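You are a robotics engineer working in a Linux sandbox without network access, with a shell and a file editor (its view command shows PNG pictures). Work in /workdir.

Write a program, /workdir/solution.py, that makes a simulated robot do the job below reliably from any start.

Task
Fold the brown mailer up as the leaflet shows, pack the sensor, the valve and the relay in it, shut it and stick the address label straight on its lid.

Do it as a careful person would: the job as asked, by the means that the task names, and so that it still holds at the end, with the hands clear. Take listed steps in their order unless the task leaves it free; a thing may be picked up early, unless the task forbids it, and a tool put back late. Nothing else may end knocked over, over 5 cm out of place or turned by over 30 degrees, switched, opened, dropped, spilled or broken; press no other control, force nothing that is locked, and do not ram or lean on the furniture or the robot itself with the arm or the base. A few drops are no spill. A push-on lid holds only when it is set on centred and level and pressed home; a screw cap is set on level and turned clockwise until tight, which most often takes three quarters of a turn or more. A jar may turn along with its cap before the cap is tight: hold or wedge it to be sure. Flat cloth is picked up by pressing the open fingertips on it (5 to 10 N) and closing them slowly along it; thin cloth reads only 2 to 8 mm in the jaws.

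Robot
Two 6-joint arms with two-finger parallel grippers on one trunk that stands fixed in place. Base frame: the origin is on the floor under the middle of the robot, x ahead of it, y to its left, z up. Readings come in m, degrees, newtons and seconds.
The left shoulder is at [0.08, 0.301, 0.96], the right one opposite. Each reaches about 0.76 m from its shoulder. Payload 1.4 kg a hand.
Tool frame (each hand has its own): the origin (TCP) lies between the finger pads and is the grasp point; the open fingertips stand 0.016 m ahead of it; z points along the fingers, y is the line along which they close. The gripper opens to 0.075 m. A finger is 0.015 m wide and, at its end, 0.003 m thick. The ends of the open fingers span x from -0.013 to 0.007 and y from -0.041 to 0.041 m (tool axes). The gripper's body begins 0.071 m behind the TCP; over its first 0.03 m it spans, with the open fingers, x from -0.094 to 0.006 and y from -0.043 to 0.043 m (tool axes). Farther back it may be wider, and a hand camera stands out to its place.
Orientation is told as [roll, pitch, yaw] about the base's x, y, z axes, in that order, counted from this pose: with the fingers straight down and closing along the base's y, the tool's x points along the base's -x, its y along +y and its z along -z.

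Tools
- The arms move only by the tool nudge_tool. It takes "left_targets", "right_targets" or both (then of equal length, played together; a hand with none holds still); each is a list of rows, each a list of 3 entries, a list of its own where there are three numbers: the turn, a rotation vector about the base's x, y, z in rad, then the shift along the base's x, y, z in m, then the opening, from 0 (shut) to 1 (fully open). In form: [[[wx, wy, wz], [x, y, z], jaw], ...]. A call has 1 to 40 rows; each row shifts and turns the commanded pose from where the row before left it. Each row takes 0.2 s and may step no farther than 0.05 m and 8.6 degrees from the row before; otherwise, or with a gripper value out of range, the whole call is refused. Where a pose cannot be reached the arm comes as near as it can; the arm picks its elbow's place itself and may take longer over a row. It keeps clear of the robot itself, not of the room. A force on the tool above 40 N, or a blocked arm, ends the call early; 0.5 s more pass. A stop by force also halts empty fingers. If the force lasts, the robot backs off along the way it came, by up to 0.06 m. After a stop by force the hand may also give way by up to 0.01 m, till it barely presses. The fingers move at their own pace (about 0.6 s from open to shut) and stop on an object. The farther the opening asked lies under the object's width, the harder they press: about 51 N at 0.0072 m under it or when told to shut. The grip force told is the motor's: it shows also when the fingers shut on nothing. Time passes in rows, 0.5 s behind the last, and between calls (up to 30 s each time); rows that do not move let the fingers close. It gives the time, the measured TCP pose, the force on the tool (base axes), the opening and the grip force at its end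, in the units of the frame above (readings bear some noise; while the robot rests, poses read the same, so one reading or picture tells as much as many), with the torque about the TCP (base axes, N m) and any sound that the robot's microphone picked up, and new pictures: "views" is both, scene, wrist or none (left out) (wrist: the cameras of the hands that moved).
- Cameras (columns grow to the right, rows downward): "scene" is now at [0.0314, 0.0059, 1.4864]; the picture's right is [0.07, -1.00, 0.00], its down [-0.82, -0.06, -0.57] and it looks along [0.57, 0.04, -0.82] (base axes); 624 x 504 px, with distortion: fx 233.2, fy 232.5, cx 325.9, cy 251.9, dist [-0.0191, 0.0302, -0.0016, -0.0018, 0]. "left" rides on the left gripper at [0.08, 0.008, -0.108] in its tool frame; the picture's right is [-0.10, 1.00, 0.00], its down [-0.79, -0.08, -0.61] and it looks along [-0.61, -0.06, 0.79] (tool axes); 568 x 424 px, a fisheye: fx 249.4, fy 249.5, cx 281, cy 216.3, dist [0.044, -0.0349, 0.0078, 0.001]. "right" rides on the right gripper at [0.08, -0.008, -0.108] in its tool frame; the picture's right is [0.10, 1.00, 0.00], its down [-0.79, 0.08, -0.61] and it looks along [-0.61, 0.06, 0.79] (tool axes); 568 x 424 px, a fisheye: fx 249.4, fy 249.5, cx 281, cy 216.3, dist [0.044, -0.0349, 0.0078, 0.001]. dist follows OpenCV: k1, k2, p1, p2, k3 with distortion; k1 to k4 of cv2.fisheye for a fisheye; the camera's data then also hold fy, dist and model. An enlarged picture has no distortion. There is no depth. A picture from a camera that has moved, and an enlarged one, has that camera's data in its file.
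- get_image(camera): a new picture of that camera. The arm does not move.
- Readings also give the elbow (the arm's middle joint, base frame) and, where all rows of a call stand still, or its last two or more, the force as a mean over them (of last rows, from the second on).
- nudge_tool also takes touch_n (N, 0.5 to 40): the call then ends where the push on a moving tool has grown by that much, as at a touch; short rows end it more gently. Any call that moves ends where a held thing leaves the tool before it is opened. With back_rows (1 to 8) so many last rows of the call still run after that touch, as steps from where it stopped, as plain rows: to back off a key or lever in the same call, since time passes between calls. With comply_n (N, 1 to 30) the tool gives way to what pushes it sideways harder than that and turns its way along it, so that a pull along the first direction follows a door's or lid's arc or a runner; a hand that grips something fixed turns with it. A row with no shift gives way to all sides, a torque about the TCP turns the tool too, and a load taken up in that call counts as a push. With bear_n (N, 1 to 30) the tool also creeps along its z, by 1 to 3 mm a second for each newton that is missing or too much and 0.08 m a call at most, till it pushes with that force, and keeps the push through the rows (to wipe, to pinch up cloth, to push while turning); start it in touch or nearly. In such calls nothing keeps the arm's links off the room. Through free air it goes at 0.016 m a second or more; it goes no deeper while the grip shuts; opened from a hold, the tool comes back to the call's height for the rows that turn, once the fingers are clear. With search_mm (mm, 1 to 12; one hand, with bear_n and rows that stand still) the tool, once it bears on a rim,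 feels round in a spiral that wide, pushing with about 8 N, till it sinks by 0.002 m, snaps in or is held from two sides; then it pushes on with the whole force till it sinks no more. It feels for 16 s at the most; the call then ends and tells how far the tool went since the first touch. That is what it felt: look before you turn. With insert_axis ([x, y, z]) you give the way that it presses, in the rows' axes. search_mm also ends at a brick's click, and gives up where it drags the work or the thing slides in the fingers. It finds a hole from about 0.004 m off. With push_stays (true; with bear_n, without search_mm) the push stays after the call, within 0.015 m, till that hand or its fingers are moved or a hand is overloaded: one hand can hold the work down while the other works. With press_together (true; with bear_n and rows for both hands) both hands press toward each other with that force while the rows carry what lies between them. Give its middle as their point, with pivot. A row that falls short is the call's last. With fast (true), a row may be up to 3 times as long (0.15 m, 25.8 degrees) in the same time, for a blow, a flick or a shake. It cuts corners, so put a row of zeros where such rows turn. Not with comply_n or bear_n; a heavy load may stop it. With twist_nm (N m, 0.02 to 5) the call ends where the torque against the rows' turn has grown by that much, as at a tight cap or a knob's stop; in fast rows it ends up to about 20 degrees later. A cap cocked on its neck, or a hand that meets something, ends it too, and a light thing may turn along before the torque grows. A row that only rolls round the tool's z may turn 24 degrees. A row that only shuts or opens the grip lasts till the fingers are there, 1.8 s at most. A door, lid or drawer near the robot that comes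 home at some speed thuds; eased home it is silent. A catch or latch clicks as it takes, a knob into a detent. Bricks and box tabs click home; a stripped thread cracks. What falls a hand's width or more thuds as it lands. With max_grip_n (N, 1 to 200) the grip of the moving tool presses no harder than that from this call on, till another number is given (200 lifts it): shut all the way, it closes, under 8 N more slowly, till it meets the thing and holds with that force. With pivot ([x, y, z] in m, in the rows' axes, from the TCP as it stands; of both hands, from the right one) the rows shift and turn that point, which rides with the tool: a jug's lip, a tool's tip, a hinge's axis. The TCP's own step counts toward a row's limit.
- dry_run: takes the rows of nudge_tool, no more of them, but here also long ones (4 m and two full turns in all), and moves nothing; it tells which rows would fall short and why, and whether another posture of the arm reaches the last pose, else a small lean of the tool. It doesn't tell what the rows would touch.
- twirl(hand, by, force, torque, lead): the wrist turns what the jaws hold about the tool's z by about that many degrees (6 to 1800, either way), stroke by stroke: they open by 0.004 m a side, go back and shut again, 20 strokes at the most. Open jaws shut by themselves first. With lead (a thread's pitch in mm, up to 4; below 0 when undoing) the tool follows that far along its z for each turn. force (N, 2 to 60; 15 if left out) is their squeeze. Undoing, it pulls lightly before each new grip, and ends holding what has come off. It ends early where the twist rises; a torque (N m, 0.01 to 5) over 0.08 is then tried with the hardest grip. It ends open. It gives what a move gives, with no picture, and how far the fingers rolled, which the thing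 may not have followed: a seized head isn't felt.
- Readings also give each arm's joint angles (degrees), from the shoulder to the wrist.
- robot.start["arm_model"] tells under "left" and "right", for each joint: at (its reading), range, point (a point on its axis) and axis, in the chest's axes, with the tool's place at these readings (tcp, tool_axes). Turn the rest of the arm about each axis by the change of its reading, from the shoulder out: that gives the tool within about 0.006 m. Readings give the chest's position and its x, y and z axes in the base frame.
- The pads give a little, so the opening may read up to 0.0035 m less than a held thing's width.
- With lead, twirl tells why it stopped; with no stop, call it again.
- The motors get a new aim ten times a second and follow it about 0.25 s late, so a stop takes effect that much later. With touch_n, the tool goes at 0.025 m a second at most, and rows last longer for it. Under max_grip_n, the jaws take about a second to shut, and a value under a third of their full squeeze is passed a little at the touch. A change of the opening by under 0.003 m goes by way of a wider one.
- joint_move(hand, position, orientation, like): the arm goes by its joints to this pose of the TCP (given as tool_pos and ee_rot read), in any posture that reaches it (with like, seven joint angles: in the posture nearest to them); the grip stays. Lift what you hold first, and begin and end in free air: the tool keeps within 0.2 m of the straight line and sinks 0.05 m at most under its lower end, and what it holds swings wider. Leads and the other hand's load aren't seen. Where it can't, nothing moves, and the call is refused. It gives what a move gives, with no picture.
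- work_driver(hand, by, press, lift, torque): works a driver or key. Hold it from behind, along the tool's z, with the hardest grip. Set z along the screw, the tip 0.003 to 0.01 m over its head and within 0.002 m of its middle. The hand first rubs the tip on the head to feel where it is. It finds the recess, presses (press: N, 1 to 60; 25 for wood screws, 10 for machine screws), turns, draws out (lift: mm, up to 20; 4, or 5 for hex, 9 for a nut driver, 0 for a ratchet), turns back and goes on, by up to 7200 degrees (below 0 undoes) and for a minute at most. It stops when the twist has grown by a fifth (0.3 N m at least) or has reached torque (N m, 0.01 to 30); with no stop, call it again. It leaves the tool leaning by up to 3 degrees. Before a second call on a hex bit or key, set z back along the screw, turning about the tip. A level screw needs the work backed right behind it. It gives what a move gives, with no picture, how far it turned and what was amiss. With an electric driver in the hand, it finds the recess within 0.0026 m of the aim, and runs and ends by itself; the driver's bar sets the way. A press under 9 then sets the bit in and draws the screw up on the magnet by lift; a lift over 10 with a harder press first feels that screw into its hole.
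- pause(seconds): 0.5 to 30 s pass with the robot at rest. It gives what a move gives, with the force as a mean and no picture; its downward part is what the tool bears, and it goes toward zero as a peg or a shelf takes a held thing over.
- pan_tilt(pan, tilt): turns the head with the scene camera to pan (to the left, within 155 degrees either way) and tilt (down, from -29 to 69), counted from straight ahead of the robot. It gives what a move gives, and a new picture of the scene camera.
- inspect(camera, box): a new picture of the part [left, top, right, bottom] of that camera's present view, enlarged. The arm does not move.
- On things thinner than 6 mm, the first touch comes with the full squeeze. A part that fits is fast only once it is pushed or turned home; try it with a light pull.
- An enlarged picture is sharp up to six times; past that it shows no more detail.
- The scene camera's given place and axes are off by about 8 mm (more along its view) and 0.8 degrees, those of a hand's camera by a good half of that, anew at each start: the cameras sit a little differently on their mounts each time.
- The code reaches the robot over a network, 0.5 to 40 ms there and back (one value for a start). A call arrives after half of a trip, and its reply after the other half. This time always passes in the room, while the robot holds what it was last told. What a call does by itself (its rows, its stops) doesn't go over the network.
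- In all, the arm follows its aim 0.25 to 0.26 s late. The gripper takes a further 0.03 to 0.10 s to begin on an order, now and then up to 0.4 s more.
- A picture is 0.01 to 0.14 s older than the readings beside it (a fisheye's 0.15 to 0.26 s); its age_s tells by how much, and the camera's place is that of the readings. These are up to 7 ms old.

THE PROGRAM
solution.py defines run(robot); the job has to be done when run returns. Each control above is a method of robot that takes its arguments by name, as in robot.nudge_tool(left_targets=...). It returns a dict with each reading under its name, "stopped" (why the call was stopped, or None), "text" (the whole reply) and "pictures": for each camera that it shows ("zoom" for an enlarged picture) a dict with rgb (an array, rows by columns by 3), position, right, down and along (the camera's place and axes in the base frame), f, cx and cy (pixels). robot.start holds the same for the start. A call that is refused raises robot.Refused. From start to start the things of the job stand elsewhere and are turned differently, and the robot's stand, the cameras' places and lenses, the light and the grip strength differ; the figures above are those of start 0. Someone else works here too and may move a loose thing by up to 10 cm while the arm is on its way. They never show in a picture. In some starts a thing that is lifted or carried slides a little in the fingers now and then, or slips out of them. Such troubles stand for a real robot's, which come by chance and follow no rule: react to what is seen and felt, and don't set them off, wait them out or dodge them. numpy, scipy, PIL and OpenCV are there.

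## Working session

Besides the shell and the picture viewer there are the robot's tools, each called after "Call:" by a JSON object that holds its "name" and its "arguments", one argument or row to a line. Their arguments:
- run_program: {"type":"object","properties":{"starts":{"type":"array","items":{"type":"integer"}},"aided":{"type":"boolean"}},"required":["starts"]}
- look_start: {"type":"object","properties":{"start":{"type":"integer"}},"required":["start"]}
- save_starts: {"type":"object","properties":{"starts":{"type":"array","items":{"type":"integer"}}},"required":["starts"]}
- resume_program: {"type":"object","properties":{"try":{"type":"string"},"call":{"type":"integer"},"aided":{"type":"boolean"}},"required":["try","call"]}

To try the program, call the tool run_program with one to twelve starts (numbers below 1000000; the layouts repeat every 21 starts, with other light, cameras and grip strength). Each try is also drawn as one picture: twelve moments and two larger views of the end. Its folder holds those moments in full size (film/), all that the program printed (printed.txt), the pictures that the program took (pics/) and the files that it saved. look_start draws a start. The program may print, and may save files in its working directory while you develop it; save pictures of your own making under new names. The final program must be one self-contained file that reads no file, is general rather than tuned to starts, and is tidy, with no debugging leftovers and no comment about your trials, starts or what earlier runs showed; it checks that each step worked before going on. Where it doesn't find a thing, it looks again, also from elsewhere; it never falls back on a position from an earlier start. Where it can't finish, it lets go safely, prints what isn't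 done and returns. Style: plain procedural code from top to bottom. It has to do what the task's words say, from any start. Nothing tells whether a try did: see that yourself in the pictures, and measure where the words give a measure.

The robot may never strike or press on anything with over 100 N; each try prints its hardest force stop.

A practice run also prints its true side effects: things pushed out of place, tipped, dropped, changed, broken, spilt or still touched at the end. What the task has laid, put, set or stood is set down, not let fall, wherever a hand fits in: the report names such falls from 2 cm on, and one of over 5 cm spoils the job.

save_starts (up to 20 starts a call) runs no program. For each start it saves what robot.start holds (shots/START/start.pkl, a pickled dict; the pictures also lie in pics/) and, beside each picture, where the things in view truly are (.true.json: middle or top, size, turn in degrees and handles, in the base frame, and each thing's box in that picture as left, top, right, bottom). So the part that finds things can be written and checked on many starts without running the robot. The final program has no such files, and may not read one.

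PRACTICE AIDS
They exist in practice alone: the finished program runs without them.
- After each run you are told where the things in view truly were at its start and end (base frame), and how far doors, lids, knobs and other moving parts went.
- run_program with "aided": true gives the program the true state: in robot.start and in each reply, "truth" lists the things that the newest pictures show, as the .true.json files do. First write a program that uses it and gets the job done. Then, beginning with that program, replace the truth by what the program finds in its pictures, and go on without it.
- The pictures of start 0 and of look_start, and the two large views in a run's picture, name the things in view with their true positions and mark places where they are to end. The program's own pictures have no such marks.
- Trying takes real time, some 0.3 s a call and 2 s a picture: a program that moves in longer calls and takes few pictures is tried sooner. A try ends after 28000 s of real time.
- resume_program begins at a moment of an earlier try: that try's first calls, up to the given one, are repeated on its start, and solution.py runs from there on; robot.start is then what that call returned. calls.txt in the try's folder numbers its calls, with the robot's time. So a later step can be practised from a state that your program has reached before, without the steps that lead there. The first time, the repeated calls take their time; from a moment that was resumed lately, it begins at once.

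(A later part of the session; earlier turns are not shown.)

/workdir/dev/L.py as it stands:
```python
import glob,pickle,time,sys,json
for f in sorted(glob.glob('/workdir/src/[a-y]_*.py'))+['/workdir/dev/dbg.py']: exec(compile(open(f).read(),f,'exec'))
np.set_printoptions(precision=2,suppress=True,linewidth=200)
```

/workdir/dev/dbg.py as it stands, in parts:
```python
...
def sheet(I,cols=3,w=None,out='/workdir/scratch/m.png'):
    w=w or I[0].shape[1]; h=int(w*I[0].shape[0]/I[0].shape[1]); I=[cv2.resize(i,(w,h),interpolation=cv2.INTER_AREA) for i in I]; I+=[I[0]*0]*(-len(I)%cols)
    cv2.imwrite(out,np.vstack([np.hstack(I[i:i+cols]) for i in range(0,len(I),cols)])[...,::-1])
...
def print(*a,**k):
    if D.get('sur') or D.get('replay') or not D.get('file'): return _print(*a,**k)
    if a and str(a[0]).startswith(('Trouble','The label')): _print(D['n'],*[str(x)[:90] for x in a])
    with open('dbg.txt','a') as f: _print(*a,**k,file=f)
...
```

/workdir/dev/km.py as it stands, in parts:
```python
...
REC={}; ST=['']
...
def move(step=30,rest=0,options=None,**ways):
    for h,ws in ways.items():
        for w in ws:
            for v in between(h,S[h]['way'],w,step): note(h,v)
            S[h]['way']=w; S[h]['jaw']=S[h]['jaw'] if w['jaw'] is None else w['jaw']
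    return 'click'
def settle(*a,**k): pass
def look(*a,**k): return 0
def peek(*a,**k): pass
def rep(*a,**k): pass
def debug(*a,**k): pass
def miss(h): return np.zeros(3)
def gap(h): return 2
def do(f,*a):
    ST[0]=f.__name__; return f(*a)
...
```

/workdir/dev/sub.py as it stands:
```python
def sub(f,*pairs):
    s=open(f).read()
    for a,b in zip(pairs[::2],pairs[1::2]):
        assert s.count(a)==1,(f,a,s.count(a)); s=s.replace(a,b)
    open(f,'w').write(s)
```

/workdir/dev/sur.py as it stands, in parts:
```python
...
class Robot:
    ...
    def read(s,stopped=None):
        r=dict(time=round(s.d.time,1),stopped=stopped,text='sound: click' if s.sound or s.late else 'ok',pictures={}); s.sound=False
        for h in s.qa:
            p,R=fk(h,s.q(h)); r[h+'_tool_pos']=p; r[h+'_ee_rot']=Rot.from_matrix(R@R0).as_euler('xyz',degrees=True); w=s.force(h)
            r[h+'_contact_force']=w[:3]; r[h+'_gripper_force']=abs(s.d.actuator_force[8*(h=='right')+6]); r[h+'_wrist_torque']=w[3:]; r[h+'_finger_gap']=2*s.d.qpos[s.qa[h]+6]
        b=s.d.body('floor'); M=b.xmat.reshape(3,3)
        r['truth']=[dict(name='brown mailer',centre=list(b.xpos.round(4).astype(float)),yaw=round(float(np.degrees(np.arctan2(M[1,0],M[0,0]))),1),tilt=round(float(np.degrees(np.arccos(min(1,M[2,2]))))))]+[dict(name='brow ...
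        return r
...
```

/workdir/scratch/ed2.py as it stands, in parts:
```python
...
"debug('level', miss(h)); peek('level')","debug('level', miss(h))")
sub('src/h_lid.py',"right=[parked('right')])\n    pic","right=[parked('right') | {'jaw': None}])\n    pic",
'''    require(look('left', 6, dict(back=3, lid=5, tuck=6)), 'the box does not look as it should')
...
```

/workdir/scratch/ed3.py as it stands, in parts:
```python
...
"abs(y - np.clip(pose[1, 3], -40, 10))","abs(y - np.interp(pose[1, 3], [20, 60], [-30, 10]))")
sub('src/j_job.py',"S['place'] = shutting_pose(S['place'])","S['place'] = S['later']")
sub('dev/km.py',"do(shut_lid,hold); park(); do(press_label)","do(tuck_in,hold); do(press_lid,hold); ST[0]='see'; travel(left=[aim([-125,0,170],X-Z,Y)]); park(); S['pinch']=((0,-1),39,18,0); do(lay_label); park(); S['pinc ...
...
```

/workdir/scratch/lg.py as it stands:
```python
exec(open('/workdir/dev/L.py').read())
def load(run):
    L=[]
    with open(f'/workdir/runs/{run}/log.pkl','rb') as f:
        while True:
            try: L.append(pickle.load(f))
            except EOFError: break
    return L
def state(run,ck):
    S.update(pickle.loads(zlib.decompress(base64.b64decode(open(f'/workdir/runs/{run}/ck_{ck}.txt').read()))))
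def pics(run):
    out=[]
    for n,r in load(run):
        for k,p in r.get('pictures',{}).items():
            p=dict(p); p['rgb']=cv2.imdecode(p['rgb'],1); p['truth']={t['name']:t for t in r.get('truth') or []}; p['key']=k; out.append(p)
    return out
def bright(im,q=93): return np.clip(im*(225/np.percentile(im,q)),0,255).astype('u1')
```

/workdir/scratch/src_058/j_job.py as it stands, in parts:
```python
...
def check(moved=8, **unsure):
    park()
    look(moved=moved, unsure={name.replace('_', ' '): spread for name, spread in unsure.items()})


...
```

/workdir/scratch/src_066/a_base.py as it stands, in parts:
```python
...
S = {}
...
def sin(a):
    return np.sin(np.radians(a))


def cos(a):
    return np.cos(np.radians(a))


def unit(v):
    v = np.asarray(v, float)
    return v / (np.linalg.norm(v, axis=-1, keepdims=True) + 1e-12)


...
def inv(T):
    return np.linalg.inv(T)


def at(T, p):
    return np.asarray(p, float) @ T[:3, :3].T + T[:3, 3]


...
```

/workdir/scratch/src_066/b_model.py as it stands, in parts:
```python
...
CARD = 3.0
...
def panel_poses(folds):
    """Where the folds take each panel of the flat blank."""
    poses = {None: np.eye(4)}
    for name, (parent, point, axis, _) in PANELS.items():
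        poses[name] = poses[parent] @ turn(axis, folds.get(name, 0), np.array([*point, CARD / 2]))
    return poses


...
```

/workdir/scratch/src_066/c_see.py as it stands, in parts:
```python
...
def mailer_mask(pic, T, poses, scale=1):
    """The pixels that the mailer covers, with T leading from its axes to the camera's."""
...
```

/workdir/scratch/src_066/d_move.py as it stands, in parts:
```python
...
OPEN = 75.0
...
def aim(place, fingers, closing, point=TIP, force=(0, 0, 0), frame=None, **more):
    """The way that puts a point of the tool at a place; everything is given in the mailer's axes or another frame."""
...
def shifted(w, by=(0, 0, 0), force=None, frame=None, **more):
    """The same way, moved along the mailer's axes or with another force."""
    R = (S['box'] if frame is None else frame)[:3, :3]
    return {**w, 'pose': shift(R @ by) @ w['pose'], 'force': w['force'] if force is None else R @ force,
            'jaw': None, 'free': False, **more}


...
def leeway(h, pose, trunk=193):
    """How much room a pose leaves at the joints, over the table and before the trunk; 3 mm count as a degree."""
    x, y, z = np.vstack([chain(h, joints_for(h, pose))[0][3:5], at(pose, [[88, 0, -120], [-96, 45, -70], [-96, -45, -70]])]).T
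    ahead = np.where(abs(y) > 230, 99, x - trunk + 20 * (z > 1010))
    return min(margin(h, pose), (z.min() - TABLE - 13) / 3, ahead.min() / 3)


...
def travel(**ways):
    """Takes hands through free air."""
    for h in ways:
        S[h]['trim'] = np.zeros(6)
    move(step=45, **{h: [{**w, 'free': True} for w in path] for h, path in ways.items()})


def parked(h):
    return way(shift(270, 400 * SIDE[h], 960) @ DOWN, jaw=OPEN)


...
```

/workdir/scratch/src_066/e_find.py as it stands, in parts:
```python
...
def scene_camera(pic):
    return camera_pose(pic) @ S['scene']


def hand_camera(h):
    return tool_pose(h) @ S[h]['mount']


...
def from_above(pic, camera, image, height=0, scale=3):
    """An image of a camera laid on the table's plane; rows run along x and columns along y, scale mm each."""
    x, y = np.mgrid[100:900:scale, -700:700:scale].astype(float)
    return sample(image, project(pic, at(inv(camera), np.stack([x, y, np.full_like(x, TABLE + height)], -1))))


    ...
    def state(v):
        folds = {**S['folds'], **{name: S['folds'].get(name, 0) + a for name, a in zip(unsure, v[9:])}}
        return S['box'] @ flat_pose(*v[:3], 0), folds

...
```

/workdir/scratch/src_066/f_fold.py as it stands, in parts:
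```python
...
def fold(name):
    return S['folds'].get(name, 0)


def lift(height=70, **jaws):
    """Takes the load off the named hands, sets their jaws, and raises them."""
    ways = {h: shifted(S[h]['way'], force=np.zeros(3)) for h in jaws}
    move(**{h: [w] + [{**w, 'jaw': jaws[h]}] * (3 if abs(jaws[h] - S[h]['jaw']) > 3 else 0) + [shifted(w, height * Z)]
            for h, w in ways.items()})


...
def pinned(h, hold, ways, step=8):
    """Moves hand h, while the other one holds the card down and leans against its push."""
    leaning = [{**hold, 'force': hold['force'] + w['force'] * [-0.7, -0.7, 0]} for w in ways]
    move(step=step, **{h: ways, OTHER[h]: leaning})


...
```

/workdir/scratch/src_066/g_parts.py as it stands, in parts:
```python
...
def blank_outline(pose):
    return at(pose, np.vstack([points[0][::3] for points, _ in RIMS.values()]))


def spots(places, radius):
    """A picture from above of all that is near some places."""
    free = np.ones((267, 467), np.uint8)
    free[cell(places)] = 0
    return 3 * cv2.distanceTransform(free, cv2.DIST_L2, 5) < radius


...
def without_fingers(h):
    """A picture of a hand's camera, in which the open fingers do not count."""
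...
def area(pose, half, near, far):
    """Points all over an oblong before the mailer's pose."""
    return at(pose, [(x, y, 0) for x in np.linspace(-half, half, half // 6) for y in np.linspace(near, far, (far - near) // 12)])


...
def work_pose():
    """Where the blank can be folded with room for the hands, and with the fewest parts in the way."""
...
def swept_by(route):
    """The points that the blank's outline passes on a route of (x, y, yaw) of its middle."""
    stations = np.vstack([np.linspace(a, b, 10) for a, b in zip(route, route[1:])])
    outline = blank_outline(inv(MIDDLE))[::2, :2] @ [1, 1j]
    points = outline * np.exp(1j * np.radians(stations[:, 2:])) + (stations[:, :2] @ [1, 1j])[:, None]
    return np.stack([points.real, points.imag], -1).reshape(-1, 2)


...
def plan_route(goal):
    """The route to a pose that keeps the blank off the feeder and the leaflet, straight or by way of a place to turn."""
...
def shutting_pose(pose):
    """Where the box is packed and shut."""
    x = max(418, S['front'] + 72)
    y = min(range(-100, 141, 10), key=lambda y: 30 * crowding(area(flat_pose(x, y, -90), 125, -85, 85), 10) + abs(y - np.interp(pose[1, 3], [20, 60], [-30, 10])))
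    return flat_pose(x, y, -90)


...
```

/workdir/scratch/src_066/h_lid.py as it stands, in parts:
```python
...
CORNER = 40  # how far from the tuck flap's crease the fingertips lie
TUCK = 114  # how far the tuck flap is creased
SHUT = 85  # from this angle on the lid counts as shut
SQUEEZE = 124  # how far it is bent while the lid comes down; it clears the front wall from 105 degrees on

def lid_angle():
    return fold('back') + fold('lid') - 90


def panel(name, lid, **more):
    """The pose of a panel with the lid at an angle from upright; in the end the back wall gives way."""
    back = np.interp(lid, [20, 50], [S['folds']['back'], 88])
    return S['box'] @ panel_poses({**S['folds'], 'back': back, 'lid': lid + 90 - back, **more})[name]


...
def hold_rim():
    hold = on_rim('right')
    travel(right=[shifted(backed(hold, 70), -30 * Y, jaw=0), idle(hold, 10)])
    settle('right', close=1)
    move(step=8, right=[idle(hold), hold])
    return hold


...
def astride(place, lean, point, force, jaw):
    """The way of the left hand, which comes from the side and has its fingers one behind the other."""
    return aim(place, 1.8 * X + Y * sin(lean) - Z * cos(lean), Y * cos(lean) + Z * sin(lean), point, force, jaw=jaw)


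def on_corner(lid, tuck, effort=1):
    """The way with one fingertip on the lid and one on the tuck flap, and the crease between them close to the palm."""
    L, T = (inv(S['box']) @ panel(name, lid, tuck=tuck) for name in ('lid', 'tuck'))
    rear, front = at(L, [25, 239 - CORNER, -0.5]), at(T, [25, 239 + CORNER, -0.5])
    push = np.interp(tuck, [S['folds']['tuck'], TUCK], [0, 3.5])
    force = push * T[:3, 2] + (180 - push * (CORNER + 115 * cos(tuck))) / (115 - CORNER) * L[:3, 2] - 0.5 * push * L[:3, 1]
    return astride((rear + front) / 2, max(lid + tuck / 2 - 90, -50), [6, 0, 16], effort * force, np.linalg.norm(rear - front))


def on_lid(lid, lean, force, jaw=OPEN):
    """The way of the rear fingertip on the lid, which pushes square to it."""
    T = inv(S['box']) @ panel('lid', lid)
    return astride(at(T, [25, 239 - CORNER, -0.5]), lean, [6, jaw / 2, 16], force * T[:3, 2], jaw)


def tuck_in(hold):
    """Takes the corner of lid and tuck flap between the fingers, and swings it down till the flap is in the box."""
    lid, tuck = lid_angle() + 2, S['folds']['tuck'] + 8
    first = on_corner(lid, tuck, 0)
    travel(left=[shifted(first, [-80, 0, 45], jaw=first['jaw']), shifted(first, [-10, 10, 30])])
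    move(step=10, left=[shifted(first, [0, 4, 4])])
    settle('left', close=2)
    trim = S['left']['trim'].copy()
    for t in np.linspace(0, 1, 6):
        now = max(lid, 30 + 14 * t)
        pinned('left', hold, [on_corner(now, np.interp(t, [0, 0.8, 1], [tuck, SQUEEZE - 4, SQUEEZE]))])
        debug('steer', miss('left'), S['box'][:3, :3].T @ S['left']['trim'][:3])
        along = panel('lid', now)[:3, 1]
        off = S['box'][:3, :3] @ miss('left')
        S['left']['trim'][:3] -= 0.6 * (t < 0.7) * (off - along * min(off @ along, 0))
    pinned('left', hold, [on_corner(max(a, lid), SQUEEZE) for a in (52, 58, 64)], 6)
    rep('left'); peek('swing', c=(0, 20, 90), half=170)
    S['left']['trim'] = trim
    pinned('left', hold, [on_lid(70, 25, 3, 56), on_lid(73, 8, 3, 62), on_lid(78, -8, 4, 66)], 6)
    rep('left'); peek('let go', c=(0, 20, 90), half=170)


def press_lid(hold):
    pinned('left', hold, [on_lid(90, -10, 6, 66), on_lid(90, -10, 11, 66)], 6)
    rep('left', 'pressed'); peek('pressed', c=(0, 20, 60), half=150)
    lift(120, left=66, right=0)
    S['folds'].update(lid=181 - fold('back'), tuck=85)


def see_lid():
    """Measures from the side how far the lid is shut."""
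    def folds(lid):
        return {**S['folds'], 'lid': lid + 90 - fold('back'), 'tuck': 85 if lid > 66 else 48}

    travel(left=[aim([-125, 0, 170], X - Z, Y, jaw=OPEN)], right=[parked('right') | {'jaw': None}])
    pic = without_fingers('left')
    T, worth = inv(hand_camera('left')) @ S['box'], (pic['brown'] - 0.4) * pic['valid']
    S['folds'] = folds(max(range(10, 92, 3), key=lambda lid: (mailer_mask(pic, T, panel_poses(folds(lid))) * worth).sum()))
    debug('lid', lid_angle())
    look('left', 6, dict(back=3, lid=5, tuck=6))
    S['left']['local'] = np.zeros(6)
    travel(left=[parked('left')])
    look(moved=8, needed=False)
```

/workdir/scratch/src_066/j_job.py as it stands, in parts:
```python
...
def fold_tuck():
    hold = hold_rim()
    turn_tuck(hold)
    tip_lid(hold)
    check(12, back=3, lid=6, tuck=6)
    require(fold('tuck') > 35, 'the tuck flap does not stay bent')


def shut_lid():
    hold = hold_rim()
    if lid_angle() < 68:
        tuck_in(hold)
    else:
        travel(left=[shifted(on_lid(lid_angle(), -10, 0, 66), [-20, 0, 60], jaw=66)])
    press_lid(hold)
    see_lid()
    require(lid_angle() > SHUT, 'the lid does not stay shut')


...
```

```bash
cd /workdir; cat > /tmp/ed.py <<'E'
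exec(open('/workdir/dev/sub.py').read())
s=open('src/h_lid.py').read()
a=s.index('def on_corner'); b=s.index('def on_lid')
s=s[:a]+'''def on_corner(lid, tuck, push=0, slack=0):
    """The way with the front fingertip on the tuck flap, which pushes toward the lid's hinge, and the other one behind the lid."""
    L, T = (inv(S['box']) @ panel(name, lid, tuck=tuck) for name in ('lid', 'tuck'))
    rear, front = at(L, [25, 239 - CORNER, -0.5]), at(T, [25, 239 + CORNER, -0.5])
    jaw, inward = min(np.linalg.norm(rear - front) + slack, OPEN), unit(at(L, [25, 124, 0]) - front)
    return astride(front, lid + tuck / 2 - 90, [6, -jaw / 2, 16], push * (inward - 0.15 * np.cross(X, inward)), jaw) | {'inward': inward}


'''+s[b:]
a=s.index('def tuck_in'); b=s.index('def press_lid')
s=s[:a]+'''def tuck_in(hold):
    """Takes the corner of lid and tuck flap between the fingers, and swings it down till the flap is in the box."""
    lid, rest = lid_angle(), fold('tuck')
    first = on_corner(lid + 2, rest + 6, slack=4)
    travel(left=[shifted(first, [-80, 0, 45], jaw=first['jaw']), shifted(first, [-10, 4, 30])])
    move(step=10, left=[shifted(first, [0, 0, 4])])
    settle('left', close=2)
    trim = S['left']['trim'].copy()
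    for angle, tuck in ((36, 74), (40, 88), (42, 100), (43, 109), (44, SQUEEZE), (46, SQUEEZE), (54, SQUEEZE), (63, SQUEEZE)):
        w = on_corner(max(angle, lid + 4), tuck, 5.5 * (min(tuck, TUCK) - rest) / (TUCK - rest), np.interp(tuck, [74, SQUEEZE], [8, 4]))
        pinned('left', hold, [w], 6)
        off = miss('left')
        S['left']['trim'][:3] -= S['box'][:3, :3] @ (0.4 * off + 0.4 * w['inward'] * (off @ w['inward']))
        debug('steer', off, S['box'][:3, :3].T @ S['left']['trim'][:3], 'in %.1f' % (off @ w['inward']), 'gap %.1f %.1f' % (gap('left'), w['jaw']))
        if PEEK: peek('', 'left')
    rep('left'); peek('swing', c=(0, 20, 90), half=170)
    S['left']['trim'] = trim
    pinned('left', hold, [on_lid(70, 25, 3, 56), on_lid(73, 8, 3, 62), on_lid(78, -8, 4, 66)], 6)
    rep('left'); peek('let go', c=(0, 20, 90), half=170)


def raise_lid(hold):
    """Pushes a lid that hangs too low back up, with the fingers under the tuck flap."""
    def under(lid, depth):
        return aim([-60, 247, depth], [sin(70), -cos(70), 0], -Z, frame=panel('lid', lid), jaw=0)

    start = lid_angle()
    travel(left=[shifted(under(start, 32), [-70, 0, 50], jaw=0), shifted(under(start, 32), -45 * X)])
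    pinned('left', hold, [under(start, 32)] + [under(a, 18) for a in np.linspace(start - 5, 6, 5)], 10)
    rep('left', 'raised'); peek('raised', c=(0, 20, 90), half=170)
    pinned('left', hold, [under(18, 22), under(30, 32), shifted(under(30, 32), -60 * X)], 12)


'''+s[b:]
a=s.index('def see_lid')
s=s[:a]+'''def view_lid():
    """Measures from the side how far the lid is shut, and where the box stands for the left hand."""
    def folds(lid):
        return {**S['folds'], 'lid': lid + 90 - fold('back'), 'tuck': 85 if lid > 66 else 52}

    travel(left=[aim([-125, 0, 170], X - Z, Y, jaw=OPEN)])
    pic = without_fingers('left')
    T, worth = inv(hand_camera('left')) @ S['box'], (pic['brown'] - 0.4) * pic['valid']
    S['folds'] = folds(max(range(10, 92, 3), key=lambda lid: (mailer_mask(pic, T, panel_poses(folds(lid))) * worth).sum()))
    debug('lid', lid_angle())
    look('left', 6, dict(back=3, lid=5, tuck=6))
    debug('lid', lid_angle(), fold('back'), fold('tuck'))
    S['left']['local'] = np.zeros(6)


def see_lid():
    travel(right=[parked('right') | {'jaw': None}])
    view_lid()
    travel(left=[parked('left')])
    look(moved=8, needed=False)

'''
s=s.replace("SQUEEZE = 124  # how far it is bent while the lid comes down; it clears the front wall from 105 degrees on","SQUEEZE = 118  # how far it is bent while the lid comes down; it clears the front wall from 103 degrees on")
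open('src/h_lid.py','w').write(s)
sub('src/j_job.py',"""    if lid_angle() < 68:
        tuck_in(hold)
""","""    if 38 < lid_angle() < 68:
        raise_lid(hold)
    if lid_angle() < 68:
        view_lid()
        tuck_in(hold)
""")
E
python3 /tmp/ed.py; echo "PEEK=False" >> dev/dbg.py; (cat dev/e32.py; echo "UNTIL=20; PEEK=True") > dev/e33.py; dev/mk.sh dev/e33.py 066_start0:19 066_start4:19 066_start19:19; cat dev/km.py | head -40
```

```text
"kinematic margins of the late steps"
exec(open('/workdir/scratch/lg.py').read())
REC={}; ST=['']
def note(h,w):
    q=joints_for(h,w['pose']); m=margin(h,w['pose']); k=(ST[0],h[0])
    o=np.vstack([chain(h,q)[0][3:5], at(w['pose'],[[88,0,-120],[-96,45,-70],[-96,-45,-70]])])
    bx=min([x-(205 if z<1010 else 185) for x,y,z in o if abs(y)<230]+[99])
    r=REC.setdefault(k,[99,None,99,999])
    if m<r[0]: r[0]=round(m); r[1]=q.round().astype(int).tolist()
    r[2]=min(r[2],round(bx)); r[3]=min(r[3],round(o[:,2].min()-TABLE))
def move(step=30,rest=0,options=None,**ways):
    for h,ws in ways.items():
        for w in ws:
            for v in between(h,S[h]['way'],w,step): note(h,v)
            S[h]['way']=w; S[h]['jaw']=S[h]['jaw'] if w['jaw'] is None else w['jaw']
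    return 'click'
def settle(*a,**k): pass
def look(*a,**k): return 0
def peek(*a,**k): pass
def rep(*a,**k): pass
def debug(*a,**k): pass
def miss(h): return np.zeros(3)
def gap(h): return 2
def do(f,*a):
    ST[0]=f.__name__; return f(*a)
def show():
    for k,r in REC.items():
        if r[0]<6 or r[2]<0 or r[3]<20: print('   ',k,r)
    REC.clear()
if __name__=='__main__':
  for bx,by in((412,15),(430,15),(430,-45),(412,-45),(425,80)):
    state('062_start1','packing'); S['left']['offsets']*=0; S['right']['offsets']*=0
    S['box']=flat_pose(bx,by,-90); print(bx,by)
    do(turn_wings); do(flatten_wing,'left'); do(flatten_wing,'right'); hold=do(hold_rim); do(turn_tuck,hold); do(tip_lid,hold); do(tuck_in,hold); do(press_lid,hold); ST[0]='see'; travel(left=[aim([-125,0,170],X-Z,Y)]); park(); S['pinch']=((0,-1),39,18,0); do(lay_label); park(); S['pinch']=((20,1),30,18,0); do(lay_label)
    show()066_start0 call 360
066_start4 call 443
066_start19 call 370
```

```bash
cd /workdir; cat > /tmp/t.py <<'E'
__name__='x'
exec(open('/workdir/dev/km.py').read())
for s in (0,2,4,19):
    state('066_start%d'%s,'19'); print(s,S['box'][:2,3].round())
    hold=do(hold_rim); do(tuck_in,hold)
    for lid in (42,50,62):
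        S['folds']['lid']=lid+90-fold('back'); S['left']['way']=parked('left'); do(raise_lid,hold); print(lid,{k:r for k,r in REC.items() if k[1]=='l'}); REC.clear()
E
python3 /tmp/t.py
```

```text
0 [390.   7.]
42 {('tuck_in', 'l'): [20, [-18, 3, 107, 70, 85, -24], 35, 77], ('raise_lid', 'l'): [7, [11, 5, 167, -53, 32, -68], 15, 111]}
50 {('raise_lid', 'l'): [1, [13, 19, 172, -79, 35, -71], 0, 99]}
62 {('raise_lid', 'l'): [-37, [18, 54, 173, -122, 41, -74], -15, 80]}
2 [413.  20.]
42 {('tuck_in', 'l'): [7, [12, 41, 71, 78, 25, -67], 66, 77], ('raise_lid', 'l'): [15, [-2, -3, 145, 3, 18, -98], 53, 111]}
50 {('raise_lid', 'l'): [15, [-2, -2, 154, -16, 17, -98], 38, 99]}
62 {('raise_lid', 'l'): [-9, [16, 43, 164, -100, 34, -77], 22, 80]}
4 [391. -24.]
42 {('tuck_in', 'l'): [21, [18, 32, 86, 51, 25, -42], 40, 77], ('raise_lid', 'l'): [6, [19, 9, 165, -59, 38, -63], 0, 111]}
50 {('raise_lid', 'l'): [0, [26, 23, 168, -83, 46, -64], -20, 99]}
62 {('raise_lid', 'l'): [-36, [24, 52, 171, -119, 46, -73], -39, 80]}
19 [401. -23.]
42 {('tuck_in', 'l'): [17, [-18, 3, 106, 70, 85, -24], 53, 77], ('raise_lid', 'l'): [16, [16, 10, 160, -53, 33, -67], 18, 111]}
50 {('raise_lid', 'l'): [10, [17, 21, 166, -74, 36, -70], -1, 99]}
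62 {('raise_lid', 'l'): [-21, [19, 47, 168, -109, 39, -75], -23, 80]}
```

```bash
cd /workdir; cat > /tmp/t.py <<'E'
exec(open('/workdir/scratch/lg.py').read())
res={}
for s in (0,2,4,19):
    state('066_start%d'%s,'19')
    for az,el,roll in itertools.product((-10,0,10,20),(10,20,30),(25,40,55,70)):
        m=[]
        for lid in (62,50,30,6):
            P=inv(S['box'])@panel('tuck',lid,tuck=45)
            r=min(roll,lid+10)
            w=aim(at(P,[-62,255,20]),[cos(az)*cos(el),sin(az)*cos(el),-sin(el)],Y*cos(r)+Z*sin(r))
            m.append(min(leeway('left',v['pose']) for v in [w]+[shifted(w,[-45,0,10])]*(lid!=6)))
        res.setdefault((az,el,roll),[]).append(m)
for k,v in sorted(res.items(),key=lambda kv:-np.min(kv[1]))[:30]: print(k,np.min(v,0).round())
E
python3 /tmp/t.py
```

```text
(10, 30, 25) [16. 19. 27. 33.]
(0, 30, 25) [16. 15. 15. 29.]
(10, 30, 40) [11. 14. 18. 33.]
(10, 20, 25) [10. 13. 21. 25.]
(10, 20, 40) [ 8. 10. 19. 25.]
(0, 20, 25) [ 8.  8.  7. 19.]
(10, 20, 55) [ 5.  5. 19. 25.]
(20, 30, 25) [ 4. 14. 22. 33.]
(10, 30, 55) [ 4.  4. 18. 33.]
(20, 30, 40) [ 2. 11. 19. 33.]
(20, 20, 25) [ 2.  4. 16. 31.]
(0, 30, 40) [ 1.  1. -0. 29.]
(20, 30, 55) [-1.  8. 19. 33.]
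(20, 20, 40) [-1.  2. 14. 31.]
(-10, 30, 25) [-1. -1. -2. 19.]
(20, 30, 70) [-2.  8. 19. 33.]
(20, 20, 55) [-3. -0. 14. 31.]
(10, 10, 25) [-3.  7. 11. 17.]
(20, 20, 70) [-5. -1. 14. 31.]
(0, 10, 25) [-6. -6. -5.  9.]
(10, 10, 40) [-8.  3. 11. 17.]
(0, 20, 40) [-8. -8. -8. 19.]
(10, 20, 70) [-11.  -0.  19.  25.]
(10, 30, 70) [-12.  -1.  18.  33.]
(10, 10, 55) [-12.  -2.  11.  17.]
(20, 10, 25) [-15.  -3.   9.  24.]
(0, 30, 55) [-15. -16.  -0.  29.]
(10, 10, 70) [-17.  -4.  11.  17.]
(-10, 30, 40) [-17. -17. -18.  19.]
(-10, 20, 25) [-18. -18. -18.   8.]
```

```bash
cd /workdir; cat > /tmp/ed.py <<'E'
exec(open('/workdir/dev/sub.py').read())
s=open('src/h_lid.py').read()
a=s.index('def raise_lid'); b=s.index('def press_lid')
s=s[:a]+'''def raise_lid(hold):
    """Pushes a lid that hangs too low back up, by the edge of the tuck flap."""
    def on_edge(lid, push=0, off=0):
        edge = at(inv(S['box']) @ panel('tuck', lid), [-25, 299, CARD / 2])
        return aim(edge - off * Y, [0.6, 0.25, -1], Y, [0, 4, 0], push * (Y + 0.2 * Z), jaw=0)

    start = lid_angle()
    travel(left=[shifted(on_edge(start, 0, 14), [-30, 0, 60], jaw=0), on_edge(start, 0, 14)])
    pinned('left', hold, [on_edge(start, 1)] + [on_edge(a, 2) for a in np.linspace(start - 8, -20, 7)], 10)
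    rep('left', 'raised'); peek('raised', c=(0, 20, 110), half=200)
    pinned('left', hold, [on_edge(0), on_edge(20, 0, 10), shifted(on_edge(30, 0, 20), -60 * X)], 15)
    lift(right=0)
    S['folds']['lid'] = 100 - fold('back')


'''+s[b:]
open('src/h_lid.py','w').write(s)
sub('src/j_job.py',"""    hold = hold_rim()
    if 38 < lid_angle() < 68:
        raise_lid(hold)
""","""    if 38 < lid_angle() < 68:
        raise_lid(hold_rim())
        check(12, lid=10, tuck=10)
        fold_tuck()
    hold = hold_rim()
""")
E
python3 /tmp/ed.py; cat > /tmp/t.py <<'E'
__name__='x'
exec(open('/workdir/dev/km.py').read())
for s in (0,2,4,19):
    state('066_start%d'%s,'19'); print(s,S['box'][:2,3].round())
    hold=do(hold_rim)
    for lid in (42,50,62):
        S['folds']['tuck']=44; S['folds']['lid']=lid+90-fold('back'); S['left']['way']=parked('left'); do(raise_lid,hold); print(lid,{k:r for k,r in REC.items() if k[1]=='l'}); REC.clear()
E
python3 /tmp/t.py;  dev/mk.sh dev/e33.py 066_start0:19 066_start4:19 066_start19:19
```

```text
0 [390.   7.]
42 {('raise_lid', 'l'): [22, [-15, 0, 109, 68, 89, -23], 35, 211]}
50 {('raise_lid', 'l'): [23, [-16, 0, 109, 68, 89, -22], 24, 191]}
62 {('raise_lid', 'l'): [23, [-16, 0, 110, 68, 89, -22], 10, 159]}
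2 [413.  20.]
42 {('raise_lid', 'l'): [16, [-16, 0, 109, 68, 88, -24], 55, 211]}
50 {('raise_lid', 'l'): [17, [-16, 0, 109, 68, 89, -24], 44, 191]}
62 {('raise_lid', 'l'): [17, [-16, 0, 110, 68, 89, -23], 33, 159]}
4 [391. -24.]
42 {('raise_lid', 'l'): [24, [-15, 0, 109, 68, 89, -22], 37, 211]}
50 {('raise_lid', 'l'): [24, [-15, 0, 109, 68, 89, -22], 25, 191]}
62 {('raise_lid', 'l'): [25, [-16, 0, 109, 68, 90, -22], 12, 159]}
19 [401. -23.]
42 {('raise_lid', 'l'): [19, [-15, 0, 108, 68, 89, -23], 45, 211]}
50 {('raise_lid', 'l'): [19, [-16, 0, 109, 68, 89, -23], 33, 191]}
62 {('raise_lid', 'l'): [20, [-16, 0, 109, 68, 89, -22], 22, 159]}066_start0 call 360
066_start4 call 443
066_start19 call 370
```

Call:
{"name": "resume_program", "arguments": {
  "try": "066_start0",
  "call": 360,
  "aided": true
}}

```text
start 0: the program ran to its end; ended at 760 s after 33 calls; force stops 3, the hardest at 47 N; side effects: parcel right inner is still touched; picture: runs/067_start0/film.png
truly, at the start (base frame, m): brown mailer middle [0.409, 0.076, 0.741], turned -54.0 degrees; sensor middle [0.376, 0.499, 0.748], turned 24.0 degrees; brown mailer inside top [0.413, 0.078, 0.743], turned -54.0 degrees; valve middle [0.571, 0.357, 0.749], turned 37.0 degrees; relay middle [0.295, 0.419, 0.75], turned 100.0 degrees; address label middle [0.511, -0.193, 0.815], turned -111.0 degrees; brown mailer left inner wall middle [0.293, 0.235, 0.741], turned to 0.0 degrees (shut 90.0, open 0.0); brown mailer left wall top middle [0.314, 0.207, 0.741], turned to 0.0 degrees (shut 90.0, open 0.0); brown mailer left back ear middle [0.413, 0.223, 0.741], turned to 0.0 degrees (shut 90.0, open 0.0); brown mailer left outer wall middle [0.335, 0.178, 0.741], turned to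 -0.0 degrees (shut 90.0, open 0.0); brown mailer left lid wing middle [0.493, 0.269, 0.741], turned to 0.0 degrees (shut 90.0, open 0.0); brown mailer left front ear middle [0.268, 0.116, 0.741], turned to -0.0 degrees (shut 90.0, open 0.0); label feeder middle [0.546, -0.206, 0.777], turned -111.0 degrees; brown mailer back wall middle [0.483, 0.13, 0.741], turned to -0.0 degrees (shut 90.0, open 0.0); brown mailer lid middle [0.556, 0.183, 0.741], turned to -0.0 degrees (shut 90.0, open 0.0); brown mailer front wall middle [0.336, 0.022, 0.741], turned to 0.0 degrees (shut 90.0, open 0.0)
truly, at the end (base frame, m): brown mailer middle [0.329, -0.103, 0.745], turned -172.0 degrees; sensor middle [0.376, 0.499, 0.748], turned 24.0 degrees; brown mailer inside top [0.33, -0.107, 0.747], turned -172.0 degrees; valve middle [0.51, 0.379, 0.749], turned 27.0 degrees; relay middle [0.295, 0.419, 0.75], turned 100.0 degrees; address label middle [0.511, -0.193, 0.815], turned -111.0 degrees; brown mailer tuck flap middle [0.366, -0.368, 0.745], turned to 1.0 degrees (shut 90.0, open 0.0); brown mailer lid middle [0.354, -0.283, 0.745], turned to 0.2 degrees (shut 90.0, open 0.0); brown mailer right lid wing middle [0.249, -0.298, 0.748], turned to 0.9 degrees (shut 90.0, open 0.0); brown mailer right back ear middle [0.256, -0.205, 0.774], turned to 94.2 degrees (shut 90.0, open 0.0); brown mailer left lid wing middle [0.459, -0.269, 0.742], turned to 2.0 degrees (shut 90.0, open 0.0); brown mailer back wall middle [0.342, -0.194, 0.744], turned to 0.7 degrees (shut 90.0, open 0.0); brown mailer left back ear middle [0.438, -0.179, 0.767], turned to 76.0 degrees (shut 90.0, open 0.0); brown mailer right inner wall middle [0.181, -0.125, 0.835], turned to 2.2 degrees (shut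 90.0, open 0.0); brown mailer right wall top middle [0.198, -0.122, 0.805], turned to 2.6 degrees (shut 90.0, open 0.0); brown mailer right outer wall middle [0.219, -0.119, 0.775], turned to 53.1 degrees (shut 90.0, open 0.0)
truly, parts that move: brown mailer left inner wall turns from 90 (shut) to 0 (open) degrees: 0 at the start, 0 to 3 on the way, 0.8 at the end; brown mailer left wall top turns from 90 (shut) to 0 (open) degrees: 0 at the start, 0 to 7.2 on the way, 0.6 at the end; brown mailer left back ear turns from 90 (shut) to 0 (open) degrees: 0 at the start, 0 to 172 on the way, 76 at the end; brown mailer left outer wall turns from 90 (shut) to 0 (open) degrees: -0 at the start, -1.3 to 17.6 on the way, 9 at the end; brown mailer left lid wing turns from 90 (shut) to 0 (open) degrees: 0 at the start, 0 to 2.6 on the way, 2 at the end; brown mailer left front ear turns from 90 (shut) to 0 (open) degrees: -0 at the start, -78.9 to 172 on the way, 87.3 at the end; brown mailer back wall turns from 90 (shut) to 0 (open) degrees: -0 at the start, -0.3 to 3.1 on the way, 0.7 at the end; brown mailer lid turns from 90 (shut) to 0 (open) degrees: -0 at the start, -0.8 to 1.1 on the way, 0.2 at the end
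370 Trouble: the mailer does not look as it should
379 Trouble: the mailer does not look as it should
390 Trouble: the mailer does not look as it should
FAILED in shutting the lid call 390
```

```bash
cd /workdir; cat > dev/tk.sh <<'E'
#!/bin/bash
for d in "$@"; do echo "== $d"; awk '/CHECKPOINT 19/{f=1} NR==1&&!/calib|margin/{f=1} f' $d/dbg.txt | grep -E "look|steer|swing| l at|\] lid|Trouble|!|margin|raised|tipped" | python3 -c "
import sys,re
for l in sys.stdin:
    a,_,b=l.partition('|')
    print(re.sub(r'rot.*','',a.strip())[:110],' '.join(re.findall(r'(?:tuckflap|\blid|\bback)=-?\d+',b)),*re.findall(r'box.*',b))
"; done
E
chmod +x dev/tk.sh; dev/tk.sh runs/067*
```

```text
== runs/067_start0
[368] lid 49.0  box[116. -78.   2.] y-83 t0
[370] look left [-0.5 -1.7 -0.1] [ 0.1 -0.  -0.1  0.  -0.   0.1] 0.08  box[116. -78.   2.] y-83 t0
look('left', 6, dict(back=3, lid=5, tuck=6)) 
File "solution.py", line 815, in look 
require(share > 0.4 or not needed, 'the mailer does not look as it should') 
<run_path>.Failed: the mailer does not look as it should 
Trouble: the mailer does not look as it should 
[373] look  [ 61.8 -20.2   7.2] {'lid': 46} 0.02 tuckflap=1 box[105. -69.   6.] y-86 t2
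[377] lid 49.0 tuckflap=1 box[105. -69.   6.] y-86 t2
[379] look left [-0.4 -0.5  0.1] [ 0.9 -0.6 -4.5  0.  -1.2  0.2] 0.2 tuckflap=1 box[105. -69.   6.] y-86 t2
look_anew(unsure) 
File "solution.py", line 2244, in look_anew 
look('left', 6, dict(back=3, lid=5, tuck=6)) 
File "solution.py", line 815, in look 
require(share > 0.4 or not needed, 'the mailer does not look as it should') 
<run_path>.Failed: the mailer does not look as it should 
Trouble: the mailer does not look as it should 
! 380 ['right hand out of reach, approached as far as the arm can: row 8 (row 8: joint 4 at its end (1 is at t 
! 381 ['right hand out of reach, approached as far as the arm can: row 1 (row 1: joint 4 at its end (1 is at t 
! 382 ['right hand out of reach, approached as far as the arm can: row 1 (row 1: joint 4 at its end (1 is at t 
[384] look  [ 51.4 -28.6   8.7] {'lid': 52} 0.09 tuckflap=1 box[105. -68.   6.] y-86 t2
[388] lid 49.0 tuckflap=1 box[105. -68.   6.] y-86 t2
[390] look left [ 0.  -0.3  0.1] [ 0.4  0.1 -4.3 -0.  -1.2 -0.2] 0.19 tuckflap=1 box[105. -68.   6.] y-86 t2
look_anew(unsure) 
File "solution.py", line 2244, in look_anew 
look('left', 6, dict(back=3, lid=5, tuck=6)) 
File "solution.py", line 815, in look 
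require(share > 0.4 or not needed, 'the mailer does not look as it should') 
<run_path>.Failed: the mailer does not look as it should 
Trouble: the mailer does not look as it should 
! 391 ['right hand out of reach, approached as far as the arm can: row 9 (row 9: joint 4 at its end (1 is at t 
! 392 ['right hand out of reach, approached as far as the arm can: row 1 (row 1: joint 4 at its end (1 is at t 
```

```bash
cd /workdir; grep -A3 route runs/064_start5/dbg.txt | cut -c1-100; cat > /tmp/t.py <<'E'
exec(open('/workdir/scratch/lg.py').read())
def show(run):
    state(run,'01'); goal=work_pose(); route=plan_route(goal); later=shutting_pose(goal)
    print(S['front'],S['edge'],route.round().tolist())
    hands = np.vstack([area(goal, 285, -45, 20), area(goal, 170, -130, 125), area(later, 165, -130, 400), blank_outline(goal)])
    v=[p for p in pics(run) if p['key']=='scene'][-1]
    im=bright(from_above(v,scene_camera(v),v['rgb'])).copy()
    im[S['room']<3]=(255,0,0)
    for m,c in ((spots(swept_by(route),55),(0,255,0)),(spots(hands,50),(0,0,255)),(S['room']>70,(255,255,0))):
        cv2.drawContours(im,cv2.findContours(m.astype('u1'),cv2.RETR_LIST,cv2.CHAIN_APPROX_NONE)[0],-1,c,1)
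    return im[::-1,::-1]
sheet([show('066_start5'),show('064_start5')],2,700)
E
python3 /tmp/t.py
```

```text
[33] route [[ 403.4 -137.4  -58.3]
 [ 388.  -120.   -58.3]
 [ 388.  -120.   -90. ]
 [ 418.   -30.   -90. ]] |  box[1. 1. 1.] y0 t0
202 374 [[403.0, -137.0, -58.0], [430.0, 120.0, -58.0], [430.0, -20.0, -90.0]]
196 374 [[403.0, -137.0, -58.0], [388.0, -120.0, -58.0], [388.0, -120.0, -90.0], [418.0, -30.0, -90.0]]
```

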